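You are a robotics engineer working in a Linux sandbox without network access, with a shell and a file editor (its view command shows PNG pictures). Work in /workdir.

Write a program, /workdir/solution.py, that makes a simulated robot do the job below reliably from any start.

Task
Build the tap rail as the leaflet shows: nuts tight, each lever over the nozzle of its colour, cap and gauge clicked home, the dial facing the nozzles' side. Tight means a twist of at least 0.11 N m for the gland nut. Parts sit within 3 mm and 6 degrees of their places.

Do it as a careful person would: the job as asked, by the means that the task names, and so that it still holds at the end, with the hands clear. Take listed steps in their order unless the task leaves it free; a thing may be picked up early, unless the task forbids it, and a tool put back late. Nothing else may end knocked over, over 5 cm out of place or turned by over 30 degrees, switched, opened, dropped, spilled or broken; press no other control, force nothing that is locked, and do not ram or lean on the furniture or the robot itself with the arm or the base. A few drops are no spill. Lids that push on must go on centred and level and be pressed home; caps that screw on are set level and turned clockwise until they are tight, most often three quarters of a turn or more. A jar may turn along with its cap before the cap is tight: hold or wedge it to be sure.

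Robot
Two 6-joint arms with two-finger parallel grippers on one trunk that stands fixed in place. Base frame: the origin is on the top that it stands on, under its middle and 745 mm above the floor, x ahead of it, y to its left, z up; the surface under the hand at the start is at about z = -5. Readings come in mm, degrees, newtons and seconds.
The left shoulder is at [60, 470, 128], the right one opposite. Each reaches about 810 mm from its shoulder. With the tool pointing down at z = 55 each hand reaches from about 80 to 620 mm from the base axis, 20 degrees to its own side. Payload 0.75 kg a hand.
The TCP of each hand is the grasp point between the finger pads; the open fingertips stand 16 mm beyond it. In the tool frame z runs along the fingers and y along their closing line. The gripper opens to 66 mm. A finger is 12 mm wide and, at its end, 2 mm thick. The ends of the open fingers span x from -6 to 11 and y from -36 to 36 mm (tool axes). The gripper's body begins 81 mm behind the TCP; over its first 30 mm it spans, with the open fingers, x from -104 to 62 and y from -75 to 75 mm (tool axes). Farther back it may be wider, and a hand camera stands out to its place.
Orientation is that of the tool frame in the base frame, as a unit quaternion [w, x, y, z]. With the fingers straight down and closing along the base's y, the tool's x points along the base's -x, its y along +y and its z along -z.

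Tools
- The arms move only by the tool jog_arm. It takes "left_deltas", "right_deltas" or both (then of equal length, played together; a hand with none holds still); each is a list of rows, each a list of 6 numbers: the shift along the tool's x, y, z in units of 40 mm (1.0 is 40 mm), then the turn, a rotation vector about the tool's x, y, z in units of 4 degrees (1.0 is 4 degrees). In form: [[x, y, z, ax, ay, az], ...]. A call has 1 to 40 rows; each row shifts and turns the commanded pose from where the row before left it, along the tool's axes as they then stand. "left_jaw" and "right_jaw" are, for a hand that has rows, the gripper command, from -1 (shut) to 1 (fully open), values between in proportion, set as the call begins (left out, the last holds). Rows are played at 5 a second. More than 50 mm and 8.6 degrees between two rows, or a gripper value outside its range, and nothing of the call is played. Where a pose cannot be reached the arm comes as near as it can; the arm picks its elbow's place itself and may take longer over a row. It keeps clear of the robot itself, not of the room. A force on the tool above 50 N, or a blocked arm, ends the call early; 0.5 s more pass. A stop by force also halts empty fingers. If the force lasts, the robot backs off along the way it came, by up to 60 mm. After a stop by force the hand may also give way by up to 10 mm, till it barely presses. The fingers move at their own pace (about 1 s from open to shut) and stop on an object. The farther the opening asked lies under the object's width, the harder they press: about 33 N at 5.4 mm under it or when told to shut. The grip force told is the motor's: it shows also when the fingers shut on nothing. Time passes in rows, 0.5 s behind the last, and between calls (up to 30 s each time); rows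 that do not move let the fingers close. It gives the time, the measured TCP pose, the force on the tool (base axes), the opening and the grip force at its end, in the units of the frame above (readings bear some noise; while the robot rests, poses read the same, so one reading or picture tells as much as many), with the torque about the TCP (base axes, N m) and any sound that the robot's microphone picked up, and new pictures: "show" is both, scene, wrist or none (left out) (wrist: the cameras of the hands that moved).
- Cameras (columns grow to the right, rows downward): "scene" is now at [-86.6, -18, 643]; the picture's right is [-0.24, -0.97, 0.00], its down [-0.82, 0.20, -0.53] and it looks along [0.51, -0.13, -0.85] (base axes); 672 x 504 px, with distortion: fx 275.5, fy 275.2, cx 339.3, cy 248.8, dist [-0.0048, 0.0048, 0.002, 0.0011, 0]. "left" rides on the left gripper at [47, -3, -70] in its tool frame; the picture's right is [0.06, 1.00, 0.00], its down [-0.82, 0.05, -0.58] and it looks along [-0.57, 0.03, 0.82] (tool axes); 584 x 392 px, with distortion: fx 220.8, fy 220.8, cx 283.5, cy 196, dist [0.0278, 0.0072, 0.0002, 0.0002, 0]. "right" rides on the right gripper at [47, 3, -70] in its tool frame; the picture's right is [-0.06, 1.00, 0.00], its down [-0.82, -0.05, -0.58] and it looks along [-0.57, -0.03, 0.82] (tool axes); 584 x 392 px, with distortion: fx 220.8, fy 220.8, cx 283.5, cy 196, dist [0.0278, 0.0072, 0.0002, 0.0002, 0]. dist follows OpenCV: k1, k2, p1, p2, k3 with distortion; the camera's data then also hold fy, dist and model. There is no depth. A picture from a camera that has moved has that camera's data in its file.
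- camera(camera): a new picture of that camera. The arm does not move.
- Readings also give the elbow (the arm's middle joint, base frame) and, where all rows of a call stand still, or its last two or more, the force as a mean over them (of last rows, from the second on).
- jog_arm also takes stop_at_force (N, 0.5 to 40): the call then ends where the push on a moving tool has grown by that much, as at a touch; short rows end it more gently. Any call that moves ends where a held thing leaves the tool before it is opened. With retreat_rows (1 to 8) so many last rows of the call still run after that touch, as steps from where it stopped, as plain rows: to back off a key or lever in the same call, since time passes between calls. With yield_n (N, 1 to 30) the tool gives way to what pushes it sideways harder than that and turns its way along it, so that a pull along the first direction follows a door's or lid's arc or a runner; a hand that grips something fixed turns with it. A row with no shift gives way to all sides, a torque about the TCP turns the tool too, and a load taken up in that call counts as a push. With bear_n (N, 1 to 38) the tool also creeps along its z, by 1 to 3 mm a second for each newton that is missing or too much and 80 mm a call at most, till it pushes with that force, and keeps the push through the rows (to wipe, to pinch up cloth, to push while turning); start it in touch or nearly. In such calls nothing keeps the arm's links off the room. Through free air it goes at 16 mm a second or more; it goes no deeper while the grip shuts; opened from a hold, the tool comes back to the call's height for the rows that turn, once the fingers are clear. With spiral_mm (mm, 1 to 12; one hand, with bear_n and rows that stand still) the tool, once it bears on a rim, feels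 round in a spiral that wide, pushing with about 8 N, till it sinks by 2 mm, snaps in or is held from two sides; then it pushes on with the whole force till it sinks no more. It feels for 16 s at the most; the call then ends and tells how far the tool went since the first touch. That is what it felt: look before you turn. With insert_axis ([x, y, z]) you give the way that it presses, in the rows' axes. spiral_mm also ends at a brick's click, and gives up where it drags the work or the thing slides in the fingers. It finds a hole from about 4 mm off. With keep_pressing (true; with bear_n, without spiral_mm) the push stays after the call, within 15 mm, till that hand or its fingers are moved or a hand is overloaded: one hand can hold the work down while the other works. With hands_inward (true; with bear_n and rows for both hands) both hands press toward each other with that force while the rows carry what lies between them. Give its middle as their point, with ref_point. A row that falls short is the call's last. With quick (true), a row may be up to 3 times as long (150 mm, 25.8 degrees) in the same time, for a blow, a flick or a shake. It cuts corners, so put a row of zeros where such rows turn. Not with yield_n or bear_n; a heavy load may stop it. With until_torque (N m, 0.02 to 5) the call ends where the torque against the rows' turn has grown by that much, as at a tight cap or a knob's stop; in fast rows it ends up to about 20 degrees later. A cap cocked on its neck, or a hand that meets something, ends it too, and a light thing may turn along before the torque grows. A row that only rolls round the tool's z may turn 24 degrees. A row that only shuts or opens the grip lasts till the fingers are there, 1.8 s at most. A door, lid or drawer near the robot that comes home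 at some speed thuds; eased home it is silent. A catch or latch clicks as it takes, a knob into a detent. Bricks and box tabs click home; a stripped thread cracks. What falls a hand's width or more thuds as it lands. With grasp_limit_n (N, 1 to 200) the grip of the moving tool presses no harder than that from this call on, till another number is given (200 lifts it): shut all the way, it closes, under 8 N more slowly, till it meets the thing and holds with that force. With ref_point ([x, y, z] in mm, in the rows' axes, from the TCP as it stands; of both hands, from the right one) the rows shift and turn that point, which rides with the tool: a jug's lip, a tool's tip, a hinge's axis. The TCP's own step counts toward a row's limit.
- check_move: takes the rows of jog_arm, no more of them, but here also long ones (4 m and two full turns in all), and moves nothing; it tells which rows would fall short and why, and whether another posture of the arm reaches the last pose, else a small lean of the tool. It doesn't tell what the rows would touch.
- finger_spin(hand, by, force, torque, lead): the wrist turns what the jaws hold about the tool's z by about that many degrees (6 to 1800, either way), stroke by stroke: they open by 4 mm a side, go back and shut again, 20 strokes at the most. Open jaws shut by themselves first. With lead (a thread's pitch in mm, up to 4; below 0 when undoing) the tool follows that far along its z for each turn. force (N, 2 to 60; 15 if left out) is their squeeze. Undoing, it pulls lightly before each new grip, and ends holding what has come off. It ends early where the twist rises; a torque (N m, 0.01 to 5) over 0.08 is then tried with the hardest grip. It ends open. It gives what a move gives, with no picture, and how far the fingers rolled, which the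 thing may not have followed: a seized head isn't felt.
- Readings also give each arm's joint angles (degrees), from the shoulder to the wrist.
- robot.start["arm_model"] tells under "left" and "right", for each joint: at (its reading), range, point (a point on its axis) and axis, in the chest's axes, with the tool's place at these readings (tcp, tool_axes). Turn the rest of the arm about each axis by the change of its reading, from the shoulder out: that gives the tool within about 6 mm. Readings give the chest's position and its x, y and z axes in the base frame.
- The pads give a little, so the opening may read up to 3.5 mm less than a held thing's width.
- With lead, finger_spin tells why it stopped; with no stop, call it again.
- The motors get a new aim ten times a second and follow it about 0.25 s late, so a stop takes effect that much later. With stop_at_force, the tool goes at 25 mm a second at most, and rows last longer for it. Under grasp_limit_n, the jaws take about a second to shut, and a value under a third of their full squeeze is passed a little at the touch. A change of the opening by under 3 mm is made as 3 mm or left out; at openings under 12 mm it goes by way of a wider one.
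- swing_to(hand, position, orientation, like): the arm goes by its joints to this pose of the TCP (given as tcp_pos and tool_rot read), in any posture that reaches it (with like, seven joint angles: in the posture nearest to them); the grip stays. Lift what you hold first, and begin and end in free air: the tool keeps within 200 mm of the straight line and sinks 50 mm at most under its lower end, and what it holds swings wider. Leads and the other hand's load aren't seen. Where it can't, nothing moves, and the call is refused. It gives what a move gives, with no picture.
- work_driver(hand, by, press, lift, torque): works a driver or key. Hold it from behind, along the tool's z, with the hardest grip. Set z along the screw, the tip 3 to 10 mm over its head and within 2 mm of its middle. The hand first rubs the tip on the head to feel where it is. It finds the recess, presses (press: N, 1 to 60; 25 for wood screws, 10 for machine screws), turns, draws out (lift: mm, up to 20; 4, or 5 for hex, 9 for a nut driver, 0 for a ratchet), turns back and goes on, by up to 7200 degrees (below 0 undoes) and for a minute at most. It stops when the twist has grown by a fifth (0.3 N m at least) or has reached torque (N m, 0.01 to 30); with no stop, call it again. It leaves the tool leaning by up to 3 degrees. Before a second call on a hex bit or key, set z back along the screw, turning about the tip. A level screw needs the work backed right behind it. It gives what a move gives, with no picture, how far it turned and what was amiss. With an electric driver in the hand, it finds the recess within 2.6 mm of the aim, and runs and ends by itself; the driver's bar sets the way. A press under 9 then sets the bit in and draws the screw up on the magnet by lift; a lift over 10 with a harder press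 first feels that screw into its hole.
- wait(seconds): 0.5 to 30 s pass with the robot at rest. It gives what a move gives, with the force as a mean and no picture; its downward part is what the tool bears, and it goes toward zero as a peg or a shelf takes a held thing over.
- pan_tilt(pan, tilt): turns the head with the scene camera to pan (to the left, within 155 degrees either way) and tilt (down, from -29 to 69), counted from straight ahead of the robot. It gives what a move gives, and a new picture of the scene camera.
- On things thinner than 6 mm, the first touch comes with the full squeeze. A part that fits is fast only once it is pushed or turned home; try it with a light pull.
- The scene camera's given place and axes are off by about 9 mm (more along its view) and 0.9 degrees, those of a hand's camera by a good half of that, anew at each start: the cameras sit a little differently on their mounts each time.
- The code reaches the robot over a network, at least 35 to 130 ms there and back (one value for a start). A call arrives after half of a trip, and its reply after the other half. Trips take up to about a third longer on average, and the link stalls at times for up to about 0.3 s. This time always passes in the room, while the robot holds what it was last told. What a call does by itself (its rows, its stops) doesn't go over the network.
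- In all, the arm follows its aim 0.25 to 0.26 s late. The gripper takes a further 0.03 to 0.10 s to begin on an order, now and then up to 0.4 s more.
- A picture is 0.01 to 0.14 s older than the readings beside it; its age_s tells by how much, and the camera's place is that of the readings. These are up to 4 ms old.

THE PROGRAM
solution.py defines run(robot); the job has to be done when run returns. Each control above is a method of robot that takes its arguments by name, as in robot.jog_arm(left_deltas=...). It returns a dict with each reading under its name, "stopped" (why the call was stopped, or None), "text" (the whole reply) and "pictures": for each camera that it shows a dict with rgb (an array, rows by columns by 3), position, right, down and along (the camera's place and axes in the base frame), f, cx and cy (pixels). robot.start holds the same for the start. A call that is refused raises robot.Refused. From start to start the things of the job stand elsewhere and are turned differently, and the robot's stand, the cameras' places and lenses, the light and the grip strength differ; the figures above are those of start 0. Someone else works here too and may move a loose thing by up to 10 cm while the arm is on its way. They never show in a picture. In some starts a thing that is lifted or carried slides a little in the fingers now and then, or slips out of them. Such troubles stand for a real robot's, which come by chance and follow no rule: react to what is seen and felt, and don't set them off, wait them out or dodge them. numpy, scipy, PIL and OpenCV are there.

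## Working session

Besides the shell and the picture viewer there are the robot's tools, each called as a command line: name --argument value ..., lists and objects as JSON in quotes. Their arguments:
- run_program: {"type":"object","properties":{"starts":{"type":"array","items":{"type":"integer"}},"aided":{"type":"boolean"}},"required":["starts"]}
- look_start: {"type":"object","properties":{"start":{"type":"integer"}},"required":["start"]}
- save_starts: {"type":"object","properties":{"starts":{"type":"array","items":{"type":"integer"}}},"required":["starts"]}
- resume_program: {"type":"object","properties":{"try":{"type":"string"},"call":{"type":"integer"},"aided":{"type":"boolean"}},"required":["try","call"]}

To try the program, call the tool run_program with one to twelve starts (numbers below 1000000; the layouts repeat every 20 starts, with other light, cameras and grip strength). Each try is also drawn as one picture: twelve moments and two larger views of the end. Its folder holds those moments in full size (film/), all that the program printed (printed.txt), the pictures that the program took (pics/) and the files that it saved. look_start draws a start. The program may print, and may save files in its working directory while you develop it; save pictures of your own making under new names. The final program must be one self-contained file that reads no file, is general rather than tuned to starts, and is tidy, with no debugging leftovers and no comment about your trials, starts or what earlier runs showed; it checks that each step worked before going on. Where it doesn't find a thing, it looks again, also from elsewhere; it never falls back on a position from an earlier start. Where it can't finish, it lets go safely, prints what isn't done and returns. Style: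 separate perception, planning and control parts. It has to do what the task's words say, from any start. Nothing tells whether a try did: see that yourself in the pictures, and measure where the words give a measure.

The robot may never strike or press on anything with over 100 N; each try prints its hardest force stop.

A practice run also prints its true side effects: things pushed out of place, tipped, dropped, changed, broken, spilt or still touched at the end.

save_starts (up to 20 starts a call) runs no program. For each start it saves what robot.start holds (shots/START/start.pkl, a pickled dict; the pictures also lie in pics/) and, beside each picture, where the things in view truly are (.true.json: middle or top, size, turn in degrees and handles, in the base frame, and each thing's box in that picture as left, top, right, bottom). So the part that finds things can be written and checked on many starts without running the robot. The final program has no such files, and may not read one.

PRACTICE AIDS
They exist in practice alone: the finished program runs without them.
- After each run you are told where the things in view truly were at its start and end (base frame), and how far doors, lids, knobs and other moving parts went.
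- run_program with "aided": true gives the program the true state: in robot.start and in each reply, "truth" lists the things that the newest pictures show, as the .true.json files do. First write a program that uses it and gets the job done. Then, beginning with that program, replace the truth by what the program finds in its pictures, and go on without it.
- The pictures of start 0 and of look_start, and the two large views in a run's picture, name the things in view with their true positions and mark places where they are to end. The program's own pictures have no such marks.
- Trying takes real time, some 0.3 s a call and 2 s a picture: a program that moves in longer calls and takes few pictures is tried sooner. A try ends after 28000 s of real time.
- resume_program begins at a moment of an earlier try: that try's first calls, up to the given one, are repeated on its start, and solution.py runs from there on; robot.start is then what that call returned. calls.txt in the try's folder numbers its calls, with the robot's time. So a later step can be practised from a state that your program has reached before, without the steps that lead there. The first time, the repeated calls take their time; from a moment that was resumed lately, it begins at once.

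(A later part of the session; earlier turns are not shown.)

```bash
cd /workdir && cat src/80_crew.py src/60_paths.py
```

```text
class Crew:
    """Both arms at one bench: one works while the other keeps out of its way."""

    def __init__(self, robot):
        self.link = Link(robot)
        self.arms = {side: Arm(self.link, side) for side in ("left", "right")}
        self.bench, self.busy = None, None

    @staticmethod
    def parking(sign):
        return pose((255, -405 * sign, 280), DOWN)

    def nearest_arms(self, point):
        return sorted(self.arms.values(), key=lambda arm: distance(arm.linkage.shoulder, point))

    def handiest_arms(self, point):
        """Both arms, the one at work first if the point is well within its reach."""
        return sorted(self.nearest_arms(point),
                      key=lambda arm: arm is not self.busy or distance(arm.linkage.shoulder, point) > 560)

    def obstacles(self, arm, without=None):
        """What the arm must keep clear of: the robot, the other arm's parked hand and the things on the bench."""
        obstacles = keep_out_shape()
        obstacles.box((-130, -85, -260), (70, 85, 20), self.parking(-arm.linkage.sign))
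        if self.bench is not None:
            obstacles.add(self.bench.obstacles(without))
            for part in self.bench.lost:
                obstacles.add(part.shape, part.pose)
        return obstacles

    def space(self, arm, opening):
        load = np.zeros((0, 3)) if arm.load is None else apply(arm.load.grasp, arm.load.shape.points[::3])
        return Space(arm.linkage, self.obstacles(arm, arm.load), opening, load)

    def planner(self, part):
        return Planner(part.kind, self.bench, {side: self.obstacles(arm, part) for side, arm in self.arms.items()})

    def travel(self, arm, tool, opening=None, **options):
        """Takes the tool to this pose by a free way, after the other arm has made room."""
        if self.busy not in (None, arm):
            self.park(self.busy)
        if arm is not self.busy or arm.rows_played > 80:
            with contextlib.suppress(Setback):
                arm.take_over()
        self.busy, arm.trim = arm, np.zeros(6)
        path = self.space(arm, max(arm.opening, opening or 0)).route(arm.goal, arm.linkage.joints(tool))
        if path is None:
            raise NoWay(f"no free way for the {arm.side} arm")
        return arm.follow(path, opening=opening, **options)

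    def park(self, arm):
        self.travel(arm, self.parking(arm.linkage.sign))
        self.busy = None

    def look_from(self, arm, tool, opening=None):
        return arm.view(self.travel(arm, tool, opening, rest=1, show="wrist"))


class Lookout:
    """Moves the cameras about to calibrate the arms and to find the things on the bench."""

    def __init__(self, crew):
        self.crew, self.survey = crew, Survey(arm.calibration for arm in crew.arms.values())

    @property
    def bench(self):
        return self.crew.bench

    def choose_view(self, arm, target, wishes, least_slant=0.0):
        """The first of the wished (wrist roll, distance, outward lean, sideways lean) that the arm can take."""
        space, outward = self.crew.space(arm, FULL_OPENING), unit((target - arm.linkage.shoulder) * [1, 1, 0])
        for roll, away, out, side in wishes:
            lean = side * outward + out * np.cross(outward, Z)
            tool = viewpoint(arm.calibration.mount, target, heading(outward) - roll, away, lean[:2])
            joints, slant = arm.linkage.joints(tool), angle_between((tool @ arm.calibration.mount)[:3, 3] - target, Z)
            if slant >= least_slant and arm.linkage.margin(joints) > 0 and space.gap(joints) > 22:
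                return tool
        return None

    def views_from(self, arm, tools):
        """The views from those of the poses that the arm can get to."""
        views = []
        for tool in tools:
            if tool is not None:
                with contextlib.suppress(NoWay):
                    views.append(self.crew.look_from(arm, tool, None if arm.load else FULL_OPENING))
        return views

    def look_with_head(self):
        for pan, tilt in (0, 58), (10, 52), (-10, 52), (0, 64):
            reply = self.crew.link.call("pan_tilt", pan=pan, tilt=tilt)
            self.crew.bench = first_look(View(reply["pictures"]["scene"]))
            if self.bench is not None:
                return
        raise Setback("the rail and the parts boards are not in view")

    def calibrate_mount(self, arm):
        for opening in (44, FULL_OPENING):
            view = View(arm.grip(opening, show="wrist")["pictures"][arm.side], arm.calibration.mount)
            found = find_fingers(view, arm.opening)
            if found.support > 0.7:
                self.survey.add(arm.calibration, None, None, view, found)

    def sight(self, arm, landmark, view, reach, headings=(-3, 0, 3)):
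        """Fits a landmark in a view and lets the survey learn from it."""
        view = view.seen_from(arm.calibration.camera(view.joints))
        found = find_near(landmark.shape, view, landmark.pose, reach, headings)
        if found.support < 0.55 or found.length < 500:
            return False
        if landmark not in self.survey.landmarks:
            landmark.pose = landmark.guess = level(found.pose, self.bench.table)
        self.survey.add(arm.calibration, view.joints, landmark, view, found)
        return True

    def calibrate(self, arm):
        """Views of the rail from many postures, which show how the joints' readings are off."""
        rail, views = self.bench.rail, []
        self.calibrate_mount(arm)
        postures = [(90, 240, 0, 0), (150, 190, 10, 18), (40, 190, 25, 0), (0, 180, 8, -18),
                    (-50, 170, 0, 0), (-100, 200, 25, 12), (-150, 170, 5, -8), (-80, 150, 0, 0)]
        for roll, away, out, side in postures:
            wishes = [(roll, away + farther, out + more, side) for more in range(0, 41, 5) for farther in (0, 30)]
            for view in self.views_from(arm, [self.choose_view(arm, apply(rail.pose, (0, 0, BAR_TOP)), wishes)]):
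                headings = (-3, 0, 3) if rail in self.survey.landmarks else (-4, 0, 4, 176, 180, 184)
                if self.sight(arm, rail, view, 12 if len(views) >= 3 else 42, headings):
                    views.append(view)
        dbg("calibrated", arm.side, len(views), arm.calibration.values)
        if len(views) < 4:
            raise Setback(f"the {arm.side} hand's camera doesn't find the rail")
        known = Shape().add(RAIL, rail.pose)
        return [anchored(view.seen_from(arm.calibration.camera(view.joints)), known) for view in views]

    def scan(self, arm, middle, half_size):
        """Views that between them show each spot of a square of the table twice, as far as the arm can."""
        obstacles, spots = self.bench.obstacles(), middle + grid(half_size, half_size, 30)
        spots = spots[obstacles.clearance(spots + 60 * Z) > 0]
        sights = []
        for target, roll in itertools.product(middle + grid(half_size, half_size, 70), (-90, 0, 90)):
            tool = self.choose_view(arm, target, [(roll, 270, out, 0) for out in (0, 12, -12, 24)])
            if tool is not None:
                view = arm.last_view.seen_from(tool @ arm.calibration.mount)
                clear = np.all([view.shows(view.project(spots + 25 * way)) for way in (X, -X, Y, -Y)], axis=0)
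                sights.append((tool, view.sharpness(spots) * clear * ~obstacles.hides(spots, view.eye)))
        need, chosen = np.full(len(spots), 1.6), []
        while sights:
            tool, shown = sights.pop(np.argmax([np.minimum(need, shown).sum() for _, shown in sights]))
            if np.minimum(need, shown).mean() < 0.04:
                break
            need = (need - shown).clip(0)
            chosen.append(tool)
        return self.views_from(arm, sorted(chosen, key=lambda tool: arm.linkage.joints(tool)[5]))

    def survey_board(self, arm):
        """Finds the arm's parts board and the leaflet exactly, and the parts on and around the board."""
        board, leaflet = self.bench.boards[arm.side], self.bench.leaflet
        views = self.scan(arm, apply(board.pose, BOARD_TOP * Z), 200)
        prior, guess = spread([15, 15, 0.1, 0.1, 0.1, 3]), level(board.pose, self.bench.table)
        starts = [likely_places(board.shape, views, [guess @ yaw], grid(24, 24, 4), 1, slack=4)[0] for yaw in yaws(90)]
        fits = [fit(board.shape, views, start, prior, WIDE[2:]) for start in starts]
        self.bench.move(board, max(fits, key=lambda found: found.support).pose)
        seen = sum(self.sight(arm, board, view, 6, [0]) for view in views)
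        views = [view.seen_from(arm.calibration.camera(view.joints)) for view in views]
        found = fit(leaflet.shape, views, level(leaflet.pose, self.bench.table), prior, (20, 16) + WIDE)
        self.bench.move(leaflet, found.pose)
        dbg("board", arm.side, [found.support for found in fits], seen, "of", len(views), "leaflet", found.support)
        self.gather(views)

    def examine(self, spot, views, kinds=tuple(KIT), looks=1):
        """Takes some close looks at a spot, and notes the part that is there, if any."""
        known = self.bench.obstacles()
        for look in range(looks):
            for arm in self.crew.handiest_arms(spot):
                roll = np.clip(arm.goal[5], -100, 100) - look * math.copysign(100, arm.goal[5])
                wishes = [(roll + other, away, out, 0) for away in (155, 185, 215) for out in (0, 15, -15, 30)
                          for other in (0, 40, -40, 80, -80, 180)]
                taken = self.views_from(arm, [self.choose_view(arm, spot + 25 * Z, wishes)])
                if taken:
                    views = views + [anchored(taken[0], known)]
                    break
        found = identify(kinds, views, spot, known)
        if found is None:
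            return None
        part = Part(found.kind, self.bench.face_up(found.pose) if found.kind in LEVERS else found.pose)
        self.bench.note(part)
        dbg_part("found", part, views[-1], found)
        return part

    def gather(self, views):
        """Forgets the loose parts that the views show to be gone, and examines whatever else they show."""
        known = self.bench.obstacles()
        views = [anchored(view, known) for view in views]
        for part in [part for part in self.bench.parts if part.seat is None]:
            near = [view for view in best_views(views, part.middle, 3) if view.sharpness(part.middle[None]) > 0.9]
            if len(near) > 1:
                found = Scene(near, self.bench.obstacles(part), part.middle).refine(part.kind, [part.pose])
                if found.quality < 0.3:
                    dbg("gone", part.kind.name, found.quality)
                    self.bench.forget(part)
        traces, failures = Traces(views, self.bench), 0
        while failures < 2:
            spot, amount = traces.strongest()
            if amount < (12 if self.bench.missing() else 45):
                break
            part = self.examine(spot, views)
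            if part is None:
                failures += amount < 45
            else:
                traces.explain(part)

    def close_views(self, point):
        """Slanting views of a point from one side after the other, taken as they are asked for."""
        arm = self.crew.handiest_arms(point)[0]
        for roll, side in (np.clip(arm.goal[5], -90, 90), 0), (0, 22), (-90, -18), (90, 0):
            wishes = [(roll, away, out, side) for away in (135, 165, 200) for out in (15, -15, 30, 0, 40)]
            yield from self.views_from(arm, [self.choose_view(arm, point, wishes, least_slant=24)])

    def check_seat(self, seat):
        """Notes a missing part if it has fallen into this seat."""
        known, yaws_tried = self.bench.obstacles(), [0] if seat.kind.round else range(0, 360, 45)
        guesses = [Part(seat.kind, seat.pose(yaw), seat) for yaw in yaws_tried]
        views = [anchored(view, known) for view in itertools.islice(self.close_views(guesses[0].middle + 15 * Z), 2)]
        findings = [find_seated(guess, views, self.bench) for guess in guesses if views]
        found = max((each for each in findings if each.quality > 0.45), key=lambda each: each.merit, default=None)
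        dbg("check seat", seat.kind.name, [f.quality for f in findings])
        if found is not None:
            self.bench.parts.append(Part(seat.kind, found.pose, seat))
            self.bench.lost = [part for part in self.bench.lost if part.kind is not seat.kind]

    def find_landmarks(self):
        """Finds the rail and the boards anew, in case they have been moved."""
        for landmark in [self.bench.rail, *self.bench.boards.values()]:
            middle, shape, fits = landmark.pose[:3, 3], self.bench.assembly(landmark), []
            arm = self.crew.nearest_arms(middle)[0]
            for roll in 0, 90, -90:
                tool = self.choose_view(arm, middle, [(roll, 300, out, 0) for out in (0, 12, 24, 36)])
                for view in self.views_from(arm, [tool]):
                    fits += [find_near(shape, view, landmark.pose, 6, [0]),
                             find_near(shape, view, landmark.pose, 110, range(-30, 31, 5))]
                if any(found.support > 0.6 for found in fits):
                    break
            fits = [found for found in fits if found.support > 0.45 and found.length > 400]
            dbg("landmark", [(found.support, difference(found.pose, landmark.pose)) for found in fits])
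            if fits:
                self.bench.move(landmark, max(fits, key=lambda found: found.support).pose)

    def _searches(self, kind):
        """Looks where a part was last seen, then where it may hide, then everywhere; pauses after each look."""
        last_seen = [part.middle for part in self.bench.lost if part.kind is kind][-1:]
        views = [view for spot in last_seen for view in self.comb(spot, 130)]
        yield
        if last_seen:
            self.find_landmarks()
        for spot in self.bench.hiding_places():
            if all(distance(spot[:2], other[:2]) < 130 for other in last_seen):
                yield self.examine(spot, views, [kind], 2)
        middles = [thing.pose[:3, 3] for thing in [*self.bench.boards.values(), self.bench.rail]]
        for spot in last_seen + middles:
            yield self.comb(spot, 280)

    def comb(self, point, half_size):
        spot = np.r_[point[:2], self.bench.table + BOARD_TOP]
        views = self.scan(self.crew.nearest_arms(spot)[0], spot, half_size)
        self.gather(views)
        return views

    def search(self, kind):
        """Looks for one more part of a kind; tells whether it was found."""
        count = len(self.bench.spare(kind))
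        found = any(len(self.bench.spare(kind)) > count for _ in self._searches(kind))
        self.bench.lost = [part for part in self.bench.lost if part.kind is not kind and part.kind in self.bench.missing()]
        return found


# ----------------------------------------------------------------------------
# Planning: free ways for an arm, places to look from, and grasps.
# ----------------------------------------------------------------------------

def straight_path(linkage, joints, tool):
    start = linkage.tool(joints)
    step = difference(tool, start)
    count = math.ceil(max(np.linalg.norm(step[:3]) / 8, np.linalg.norm(step[3:]) / 4, 1))
    return [linkage.joints(nudge(start, step * (k + 1) / count)) for k in range(count)]


def polar(linkage, joints):
    """A posture as waist angle, the wrist's reach and height, and the hand's three angles."""
    wrist = linkage.frames(joints)[4][:3, 3] - linkage.shoulder
    return np.array([joints[0], math.hypot(*wrist[:2]), wrist[2], joints[3], joints[[1, 2, 4]].sum(), joints[5]])


def from_polar(linkage, values):
    waist, reach, height, forearm, pitch, roll = values
    height = min(height, 430)
    reach = np.clip(reach, 140, math.sqrt(594 ** 2 - height ** 2))
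    wrist = linkage.shoulder + rotation(Z * waist) @ (reach, 0, height)
    _, shoulder, elbow = linkage.joints(pose(wrist - Z * linkage.HAND, DOWN))[:3]
    return np.array([waist, shoulder, elbow, forearm, np.clip(pitch - shoulder - elbow, 14, 120), roll])


class Space:
    """The room that is left for one arm, with its fingers at some opening and what they hold."""

    # How far a way may rise, and draw in toward the arm's shoulder.
    DETOURS = [(0, 0), (25, 0), (55, 0), (90, 0), (90, 110), (140, 60), (140, 200), (200, 200)]

    def __init__(self, linkage, obstacles, opening, load=np.zeros((0, 3))):
        self.linkage, self.obstacles = linkage, obstacles
        self.balls = np.vstack([hand_balls(opening), np.c_[load, np.zeros(len(load))]])

    def gaps(self, joints):
        frames = self.linkage.frames(joints)
        hand = apply(frames[-1] @ shift(0, 0, self.linkage.HAND), self.balls[:, :3])
        forearm = apply(frames[3], np.outer([130, 190, 250], Z))
        elbow = apply(frames[1], (0, 0, 300))
        return self.obstacles.clearance(np.vstack([hand, forearm, elbow])) - np.r_[self.balls[:, 3], 35, 35, 40, 25]

    def gap(self, joints):
        return float(self.gaps(joints).min())

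    def detours(self, a, b):
        """The corners of ways between two polar postures: the usual ones, the lowest first, then some at random."""
        for turned, (rise, inward) in itertools.product((0.5, 0, 1), self.DETOURS):
            up, over = (np.r_[p[0], max(p[1] - inward, min(p[1], 260)), max(a[2], b[2]) + rise, p[3:]]
                        if rise else p for p in (a, b))
            yield [a, up, np.r_[(up + over)[:3] / 2, (a + turned * (b - a))[3:]], over, b]
        chance = np.random.default_rng(0)
        for size in np.linspace(0.4, 1.5, 200):
            steps = size * chance.uniform([-15, -80, 0, 0, -15, 0], [15, 110, 100, 0, 15, 0], (3, 6))
            yield [a, *(steps + [a, (a + b) / 2, b]), b]

    def route(self, start, end, margin=18.0):
        """A way from one posture to another that keeps clear, or one that nearly does, or None."""
        first, last = min(self.gap(start), margin) - 1, min(self.gap(end), margin) - 1
        best, best_lack = None, margin / 2
        for corners in self.detours(polar(self.linkage, start), polar(self.linkage, end)):
            path = []
            for p, q in zip(corners, corners[1:]):
                count = math.ceil(np.abs((q - p) / [2.5, 18, 12, 7, 5, 12]).max())
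                path += [from_polar(self.linkage, p + (q - p) * (k + 1) / count) for k in range(count)]
            path[-1:] = [end]
            if self.linkage.margin(path).min() < min(*self.linkage.margin([start, end]), 0) - 2:
                continue
            index, lack = np.arange(len(path)), 0.0
            wanted = np.minimum(np.minimum(first + 4 * (index + 1), last + 4 * index[::-1]), margin)
            for want, joints in zip(wanted, path):
                lack = max(lack, want - self.gap(joints))
                if lack >= best_lack:
                    break
            if lack < best_lack:
                best, best_lack = path, lack - 1
            if best_lack <= 0:
                break
        return best


def viewpoint(mount, target, yaw, away, lean=(0, 0), dip=14.0):
    """The tool pose whose camera, away mm from target, sees it dip degrees off the tool's axis."""
    matrix = rotation(np.r_[lean, 0]) @ rotation(Z * yaw) @ DOWN
    sight = matrix @ (-math.sin(math.radians(dip)), 0, math.cos(math.radians(dip)))
    return pose(target - away * sight - matrix @ mount[:3, 3], matrix)
```

```bash
cd /workdir && cat src/65_grips.py src/70_arm.py
```

```text
STANDOFF, LIFT, HOVER = 70.0, 60.0, 16.0

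# A grip has the tool's poses in the part's frame at the depths that are possible, the best first.
Grip = collections.namedtuple("Grip", "hold tools")
Move = collections.namedtuple("Move", "side hold tool opening target seat cost")


def pinch(point, closing, approach, depth):
    """The tool's pose whose fingertips reach by depth beyond a point."""
    axes = np.c_[np.cross(closing, approach), closing, approach]
    return pose(point + axes @ (-PAD_X, 0, depth - FINGERTIP), axes)


def grips_from_above(shape, holds, up):
    """The grips in which the fingers meet the part only at the hold; up is in the part's frame."""
    result = []
    for hold in holds:
        balls = hand_balls(hold.width + 1)
        closings, spins = [X], [turn(Z, heading(up) + angle) for angle in range(0, 360, 15)]
        if hold.closing is not None:
            closings, spins = [hold.closing, -hold.closing], [np.eye(4)]
        for closing, angle in itertools.product(closings, range(0, 360, 5)):
            approach = rotation(closing * angle) @ (Z if closing[1] else Y)
            tools = [pinch(hold.point, closing, approach, depth) for depth in hold.depths]
            tools = [tool for tool in tools if (shape.clearance(apply(tool, balls[:, :3])) - balls[:, 3]).min() > -1]
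            result += [Grip(hold, spin @ np.array(tools)) for spin in spins
                       if tools and up @ spin[:3, :3] @ approach < -0.5 and abs(up @ spin[:3, :3] @ closing) < 0.65]
    return result


class Planner:
    """Chooses the arm and the grip that take a part to a pose, by way of other places if need be."""

    def __init__(self, kind, bench, obstacles):
        self.kind, self.bench, self.obstacles = kind, bench, obstacles
        self.linkages = {side: Linkage(side) for side in obstacles}
        self.spaces, self.squeezes = {}, {}

    def strain(self, side, tools, rise):
        """The cost of each pose, endless where the arm can't reach it, or back off or rise from it."""
        linkage = self.linkages[side]
        poses = tools, tools @ shift(0, 0, -STANDOFF), shift(0, 0, rise) @ tools
        margin = np.min([linkage.margin(linkage.joints(each)) for each in poses], axis=0)
        tilt, gaze = (np.degrees(np.arccos(np.clip(-tools[..., 2, :3] @ axis, -1, 1))) for axis in (Z, HAND_GAZE))
        cost = ((10 - margin).clip(0) / 6) ** 2 + ((gaze - 78).clip(0) / 6) ** 2
        cost += (tilt / 25) ** 2 + (4 * tools[..., 2, 1]) ** 2
        for failed in self.bench.failed_grips:
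            cost += 3 * (np.abs(tools - failed) < [0.4, 0.4, 0.4, 30]).all((-2, -1))
        return np.where(margin > 0.5, cost, np.inf)

    def awkwardness(self, grips):
        """The cost of each grip itself: a second choice of hold, or one from which the camera can't aim well."""
        costs = []
        for grip in grips:
            eye = apply(grip.tools[0], HAND_EYE)
            stem_hidden = self.kind is GAUGE and GAUGE.shape.hides(np.array([(8.0, 0, 8)]), eye)[0]
            side_on = self.kind is CAP and angle_between(eye, Z) > 52
            costs.append(2.0 * (grip.hold is not self.kind.holds[0]) + 4.0 * stem_hidden + 7.0 * side_on)
        return np.array(costs)

    def squeeze(self, side, tool, opening):
        """The cost of the hand's nearness to other things on its way in to a pose, endless if it touches."""
        key = side, opening, np.rint(tool * [40, 40, 40, 2]).astype(int).tobytes()
        if key not in self.squeezes:
            if key[:2] not in self.spaces:
                self.spaces[key[:2]] = Space(self.linkages[side], self.obstacles[side], opening)
            space, cost = self.spaces[key[:2]], 0.0
            for back in 0, 8, 22, 45, STANDOFF:
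                gaps = space.gaps(space.linkage.joints(tool @ shift(0, 0, -back)))
                cost += np.inf if gaps.min() < 0.7 else ((4 - gaps).clip(0) ** 2).sum() / 80
                if cost == np.inf:
                    break
            self.squeezes[key] = cost
        return self.squeezes[key]

    def entry(self, side, tool, hold):
        """The cost and the opening with which the fingers best come down around a hold."""
        for extra, penalty in (16, 0), (8, 1.5):
            opening = min(hold.width + extra, FULL_OPENING)
            cost = self.squeeze(side, tool, opening) + penalty
            if cost < np.inf:
                break
        return cost, opening

    def move(self, place, targets, holds, seat=None, extras=0.0, most_roll=360.0):
        """The best move from place to any of the targets, each of which has its extra cost, or None."""
        grips = grips_from_above(self.kind.shape, holds, place[2, :3])
        if not grips or not len(targets):
            return None
        tools, costs = np.array([grip.tools[0] for grip in grips]), []
        starts, ends = place @ tools, np.array(targets)[:, None] @ tools
        rise = LIFT if seat is None else seat.rim + HOVER - seat.home
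        for side, linkage in self.linkages.items():
            roll = np.abs(linkage.joints(ends)[..., 5] - linkage.joints(starts)[:, 5])
            costs.append(self.strain(side, starts, LIFT) + 1.5 * self.strain(side, ends, rise)
                         + np.where(roll < most_roll, roll / 600, np.inf)
                         + self.awkwardness(grips) + np.reshape(extras, (-1, 1)))
        costs, moves = np.array(costs), []
        for index in zip(*np.unravel_index(np.argsort(costs, axis=None)[:20000], costs.shape)):
            if len(moves) == 60 or costs[index] >= min((move.cost for move in moves), default=np.inf):
                break
            side, target, grip = list(self.linkages)[index[0]], targets[index[1]], grips[index[2]]
            for rank, tool in enumerate(grip.tools):
                cost, opening = self.entry(side, place @ tool, grip.hold)
                if cost < np.inf:
                    cost += self.squeeze(side, shift(0, 0, 1) @ target @ tool, grip.hold.width + 10)
                if cost < np.inf:
                    moves.append(Move(side, grip.hold, tool, opening, target, seat, costs[index] + cost + 1.2 * rank))
                    break
        return min(moves, key=lambda move: move.cost, default=None)

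    def manages(self, side, part, target, rise):
        """Whether the arm can lower the part, as it holds it, onto a pose from so far above."""
        linkage, tool = self.linkages[side], target @ inverse(part.grasp)
        joints = linkage.joints(np.array([shift(0, 0, 4) @ tool, shift(0, 0, rise) @ tool]))
        gap = Space(linkage, self.obstacles[side], part.hold.width + 5).gap(joints[0])
        return linkage.margin(joints).min() > -2.5 and gap > -1

    def best_target(self, side, part, targets, rise, extras=0.0):
        """The target that the arm best reaches with the part as it holds it, or None."""
        costs = self.strain(side, np.reshape(targets, (-1, 4, 4)) @ inverse(part.grasp), rise) + extras
        return next((targets[k] for k in np.argsort(costs)
                     if costs[k] < np.inf and self.manages(side, part, targets[k], rise)), None)

    def free_spots(self, near):
        """Some level spots with room around them: those that both arms reach best, and those nearest to a point."""
        floor = apply(self.bench.frame, grid(240, 440, 20))
        spots = np.vstack([floor, floor + BOARD_TOP * Z])
        obstacles = next(iter(self.obstacles.values()))
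        for offset in grid(42, 42, 14):
            if np.linalg.norm(offset) < self.kind.radius + 8:
                spots = spots[obstacles.clearance(spots + offset - 2 * Z) < 0]
            spots = spots[obstacles.clearance(spots + offset + 7 * Z) > 6.5]
        spots = spots[obstacles.clearance(spots + 170 * Z) > 100]
        reach = np.max([np.linalg.norm(spots - linkage.shoulder, axis=1) for linkage in self.linkages.values()], axis=0)
        chosen = []
        for order, count in (reach, 7), (np.linalg.norm(spots - near, axis=1), 10):
            for spot in spots[np.argsort(order)]:
                if len(chosen) < count and all(distance(spot, other) > 55 for other in chosen):
                    chosen.append(spot)
        return chosen

    def stages(self, place):
        """Groups of poses in which the part can be left for a while, each with its seat if it needs one."""
        if self.kind is GAUGE:
            yield [self.bench.gauge_holder.pose(yaw) for yaw in range(0, 360, 10)], self.bench.gauge_holder
        spots = self.free_spots(place[:3, 3])
        for attitude in self.kind.attitudes(place) if spots else []:
            yield [self.kind.standing(yaw @ attitude, spot) for spot in spots for yaw in yaws(30)], None

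    def resting_place(self, side, part, place):
        """Where a held part can be left on the table: in one of its rests, or else as it hangs in the hand."""
        groups = [stages for stages, holder in self.stages(place) if holder is None]
        overhang = max(FINGERTIP - apply(part.grasp, part.shape.points)[:, 2].max(), 0)
        groups.append([self.kind.standing(yaw @ pose(matrix=DOWN) @ part.grasp, spot + overhang * Z)
                       for spot in self.free_spots(place[:3, 3]) for yaw in yaws(30)])
        targets = (self.best_target(side, part, group, LIFT) for group in groups)
        return next((target for target in targets if target is not None), None)

    def outlook(self, stages, targets, extras):
        """Roughly what it costs to go on to any of the targets from each of a group of stages."""
        grips = grips_from_above(self.kind.shape, self.kind.fine_holds, stages[0][2, :3])
        tools, costs = np.reshape([grip.tools[0] for grip in grips], (-1, 4, 4)), []
        for side in self.linkages:
            starts, ends = (self.strain(side, np.array(places)[:, None] @ tools, LIFT) for places in (stages, targets))
            ends = (1.5 * ends + np.reshape(extras, (-1, 1))).min(0)
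            costs.append((starts + ends + self.awkwardness(grips)).min(1, initial=30))
        return np.min(costs, axis=0)

    def first_move(self, place, targets, seat, extras):
        """The first of the moves that bring the part into its seat, or None."""
        best = self._chain(place, (targets, seat, extras), 0)
        for stops, limit in (1, 14), (2, 19):
            if best is None or best.cost > limit:
                moves = best, self._chain(place, (targets, seat, extras), stops)
                best = min(filter(None, moves), key=lambda move: move.cost, default=None)
        return best

    def _chain(self, place, goal, stops):
        """The first move of the best way with so many stops, with the cost of the whole way."""
        (targets, seat, extras), moves = goal, []
        if not stops:
            return self.move(place, targets, self.kind.fine_holds, seat, extras)
        groups = list(self.stages(place))
        for _ in range(stops if groups else 0):
            aheads = [self.outlook(stages, targets, extras) for stages, _ in groups]
            targets, extras = [stage for stages, _ in groups for stage in stages], np.concatenate(aheads)
        for k, (stages, holder) in enumerate(groups):
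            (holds, weight), ahead = (self.kind.fine_holds, 0.8) if holder else (self.kind.holds, 0.5), aheads[k]
            for _ in range(8 // stops):
                move = self.move(place, stages, holds, holder, ahead / weight)
                if move is None or any(other.cost < weight * move.cost + 3 * stops + 3 for other in moves):
                    break
                apart = np.array([np.abs(difference(stage, move.target)).max() for stage in stages])
                onward = self._chain(move.target, goal, stops - 1)
                if onward is not None:
                    moves.append(move._replace(cost=weight * move.cost - ahead[apart.argmin()] + onward.cost + 3))
                ahead[apart < 50] = np.inf
        return min(moves, key=lambda move: move.cost, default=None)


# ----------------------------------------------------------------------------
# Control: the arms, with their soft and sticky joints.
# ----------------------------------------------------------------------------

class Setback(Exception):
    """A step didn't go as planned; looking again and another attempt may mend it."""


class Strayed(Setback):
    """The rail or a board isn't where it was."""


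class NoWay(Setback):
    """The arm can't get to a pose from where it is."""


class Hopeless(Setback):
    """Trying again at once won't help."""


class Link:
    """The robot, the last readings that it gave, and whether it has heard a click."""

    def __init__(self, robot):
        self.robot, self.reading, self.clicked = robot, robot.start, False

    def call(self, control, **arguments):
        try:
            reply = getattr(self.robot, control)(**arguments)
        except self.robot.Refused as refusal:
            raise Setback(f"{control} was refused: {refusal}") from refusal
        if "left_tcp_pos" in reply:
            self.reading = reply
        self.clicked |= any(sound in str(reply.get("heard")) for sound in ("snap", "click"))
        return reply


class Arm:
    """Moves one arm to true joint angles by aiming past them as far as weight and friction need."""

    STIFFNESS = np.array([0.75, 4.4, 3.9, 0.18, 0.65, 0.18])
    BRISK, STEADY = 40.0, 16.0

    def __init__(self, link, side):
        self.link, self.side, self.linkage = link, side, Linkage(side)
        camera = stated_camera_pose(link.robot.start["pictures"][side])
        self.calibration = Calibration(self.linkage, inverse(self.stated_tool) @ camera)
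        self.aim, self.rows_played, self.load, self.last_view = self.read, math.inf, None, None
        self._forget_command()

    def _forget_command(self):
        self.goal = self.urged = self.joints
        self.way, self.trim, self.push = np.zeros((3, 6))

    def _reading(self, name):
        return self.link.reading[f"{self.side}_{name}"]

    @property
    def stated_tool(self):
        return pose(self._reading("tcp_pos"), Rotation.from_quat(np.roll(self._reading("tool_rot"), -1)).as_matrix())

    @property
    def read(self):
        return self.linkage.joints(self.stated_tool, np.inf)

    @property
    def joints(self):
        return self.calibration.true(self.read)

    @property
    def tool(self):
        return self.linkage.tool(self.joints)

    @property
    def opening(self):
        return float(self._reading("gripper_width"))

    @property
    def force(self):
        return np.array(self._reading("ft_force"), float)

    @property
    def twist(self):
        """The torque against a clockwise turn, seen from above."""
        return float(self._reading("wrist_torque")[2])

    def view(self, reply=None):
        """The view of the hand's camera in the last reply, or a new one."""
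        reply = reply or self.link.call("camera", camera=self.side)
        self.last_view = View(reply["pictures"][self.side], self.calibration.camera(self.read), self.read)
        mask_fingers(self.last_view, self.tool, self.opening)
        return self.last_view

    def take_over(self):
        """Commands the pose that the arm has, so that the command, from which all rows count, is known."""
        self._forget_command()
        aim, flip = self._aim_for(self.goal, self.push), self.linkage.sign
        tool, like = self.linkage.tool(aim), np.insert(aim * [flip, 1, 1, flip, 1, flip], 2, 0)
        quaternion = np.roll(Rotation.from_matrix(tool[:3, :3]).as_quat(), 1)
        self.link.call("swing_to", hand=self.side, position=tool[:3, 3].tolist(),
                       orientation=quaternion.tolist(), like=like.tolist())
        self.aim, self.rows_played = aim, 0

    def _aim_for(self, joints, push):
        sag = self.linkage.sag(joints)
        droop = np.array([0, -1.75 * sag[1], -0.52, 0, 0, 0])
        friction = np.array([0.11, 0.22 + abs(sag[1]), 0.42, 0.13, 0.2, 0.17])
        torque = self.linkage.jacobian(joints).T @ np.r_[np.degrees(push[:3]) / 1000, push[3:]]
        urged = joints + self.trim + torque / self.STIFFNESS
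        self.goal, self.urged, self.way = joints, urged, np.clip(self.way + (urged - self.urged) / 0.15, -1, 1)
        return self.calibration.read(urged) + droop + friction * self.way

    def _rows_to(self, aim):
        step = inverse(self.linkage.tool(self.aim)) @ self.linkage.tool(aim)
        row = np.r_[step[:3, 3] / 40, rotation_vector(step) / 4].round(7)
        if np.linalg.norm(row[:3]) > 1.2 or np.linalg.norm(row[3:]) > (2.1 if row[:5].any() else 5.9):
            return self._rows_to((self.aim + aim) / 2) + self._rows_to(aim)
        self.aim = aim
        return [row.tolist()]

    def _play(self, rows, opening=None, **options):
        if opening is not None:
            options[f"{self.side}_jaw"] = float(np.clip(2 * opening / FULL_OPENING - 1, -1, 1))
        self.rows_played += len(rows)
        for first in range(0, len(rows), 40):
            before = self.read
            reply = self.link.call("jog_arm", **{f"{self.side}_deltas": rows[first:first + 40]}, **options)
            if reply["stopped"] or "out of reach" in reply["text"]:
                # A stop leaves the command where the arm then was, before it sagged.
                self.aim, self.rows_played = self.read, math.inf
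                self._forget_command()
                if not reply["stopped"]:
                    raise NoWay(f"a pose is out of the {self.side} arm's reach")
                if "torque grew" not in reply["stopped"]:
                    raise Setback(reply["stopped"])
                self.aim[:5] = before[:5]
                break
        return reply

    def follow(self, path, pace=BRISK, push=np.zeros(6), rest=0, **options):
        """Goes through these joint angles at up to pace mm a row, while its push (N, N m) changes to push."""
        path = np.vstack([self.goal, path])
        tools = [self.linkage.tool(joints) for joints in path]
        shifts, turns = np.linalg.norm([difference(b, a).reshape(2, 3) for a, b in zip(tools, tools[1:])], axis=2).T
        lengths = np.maximum(shifts, 5 * np.maximum(turns, np.abs(np.diff(path[:, 5]))))
        marks = np.r_[0, np.cumsum(lengths + 1e-6)]
        effort = max(marks[-1], np.linalg.norm((push - self.push) * [1, 1, 1, 50, 50, 50]))
        for count in itertools.count(1):
            speeds = np.minimum(np.minimum(np.arange(count), np.arange(count)[::-1]) + 1, 3) * pace / 3
            if speeds.sum() >= effort:
                break
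        rows = []
        for share in np.cumsum(speeds) / speeds.sum():
            joints = np.array([np.interp(share * marks[-1], marks, column) for column in path.T])
            rows += self._rows_to(self._aim_for(joints, self.push + share * (push - self.push)))
        self.push = push
        return self._play(rows + [[0.0] * 6] * rest, **options)

    def slide(self, tool, pace=STEADY, **options):
        """Takes the tool to this pose in a straight line."""
        return self.follow(straight_path(self.linkage, self.goal, tool), pace, **options)

    def roll(self, angle, pace, **options):
        """Turns the last joint alone to this angle."""
        return self.follow([np.r_[self.goal[:5], angle]], pace, **options)

    def error(self, point):
        """The shift and turn by which a point of the tool falls short of its goal."""
        return difference(self.linkage.tool(self.goal) @ pose(point), self.tool @ pose(point))

    def correct(self, point, height=False):
        """Lets the next move make up for a point's error: sideways by the wrist, which sticks least."""
        slope = carry(self.tool[:3, :3] @ point) @ self.linkage.jacobian(self.goal)
        rows, joints = ([0, 1, 2, 5], [1, 3, 4, 5]) if height else ([0, 1, 5], [3, 4, 5])
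        step = np.linalg.pinv(slope[np.ix_(rows, joints)], 0.02) @ self.error(point)[rows].clip(-4, 4)
        self.trim[joints] = np.clip(self.trim[joints] + 0.7 * step, -2.5, 2.5)

    def steer(self, point, tolerance):
        """Works a point of the tool up to its goal."""
        for _ in range(3):
            error = self.error(point)
            if np.linalg.norm(error[:2]) < tolerance and error[2] > -1.6:
                break
            self.correct(point, height=error[2] < -1.6)
            self.follow([self.goal])

    def relax(self):
        """Aims at the posture that the arm has, so that it presses on nothing."""
        self._forget_command()
        return self.follow([self.goal])

    def grip(self, opening, **options):
        rows = 2 + math.ceil(abs(self.opening - opening) / 16)
        return self._play([[0.0] * 6] * rows, opening, **options)
```

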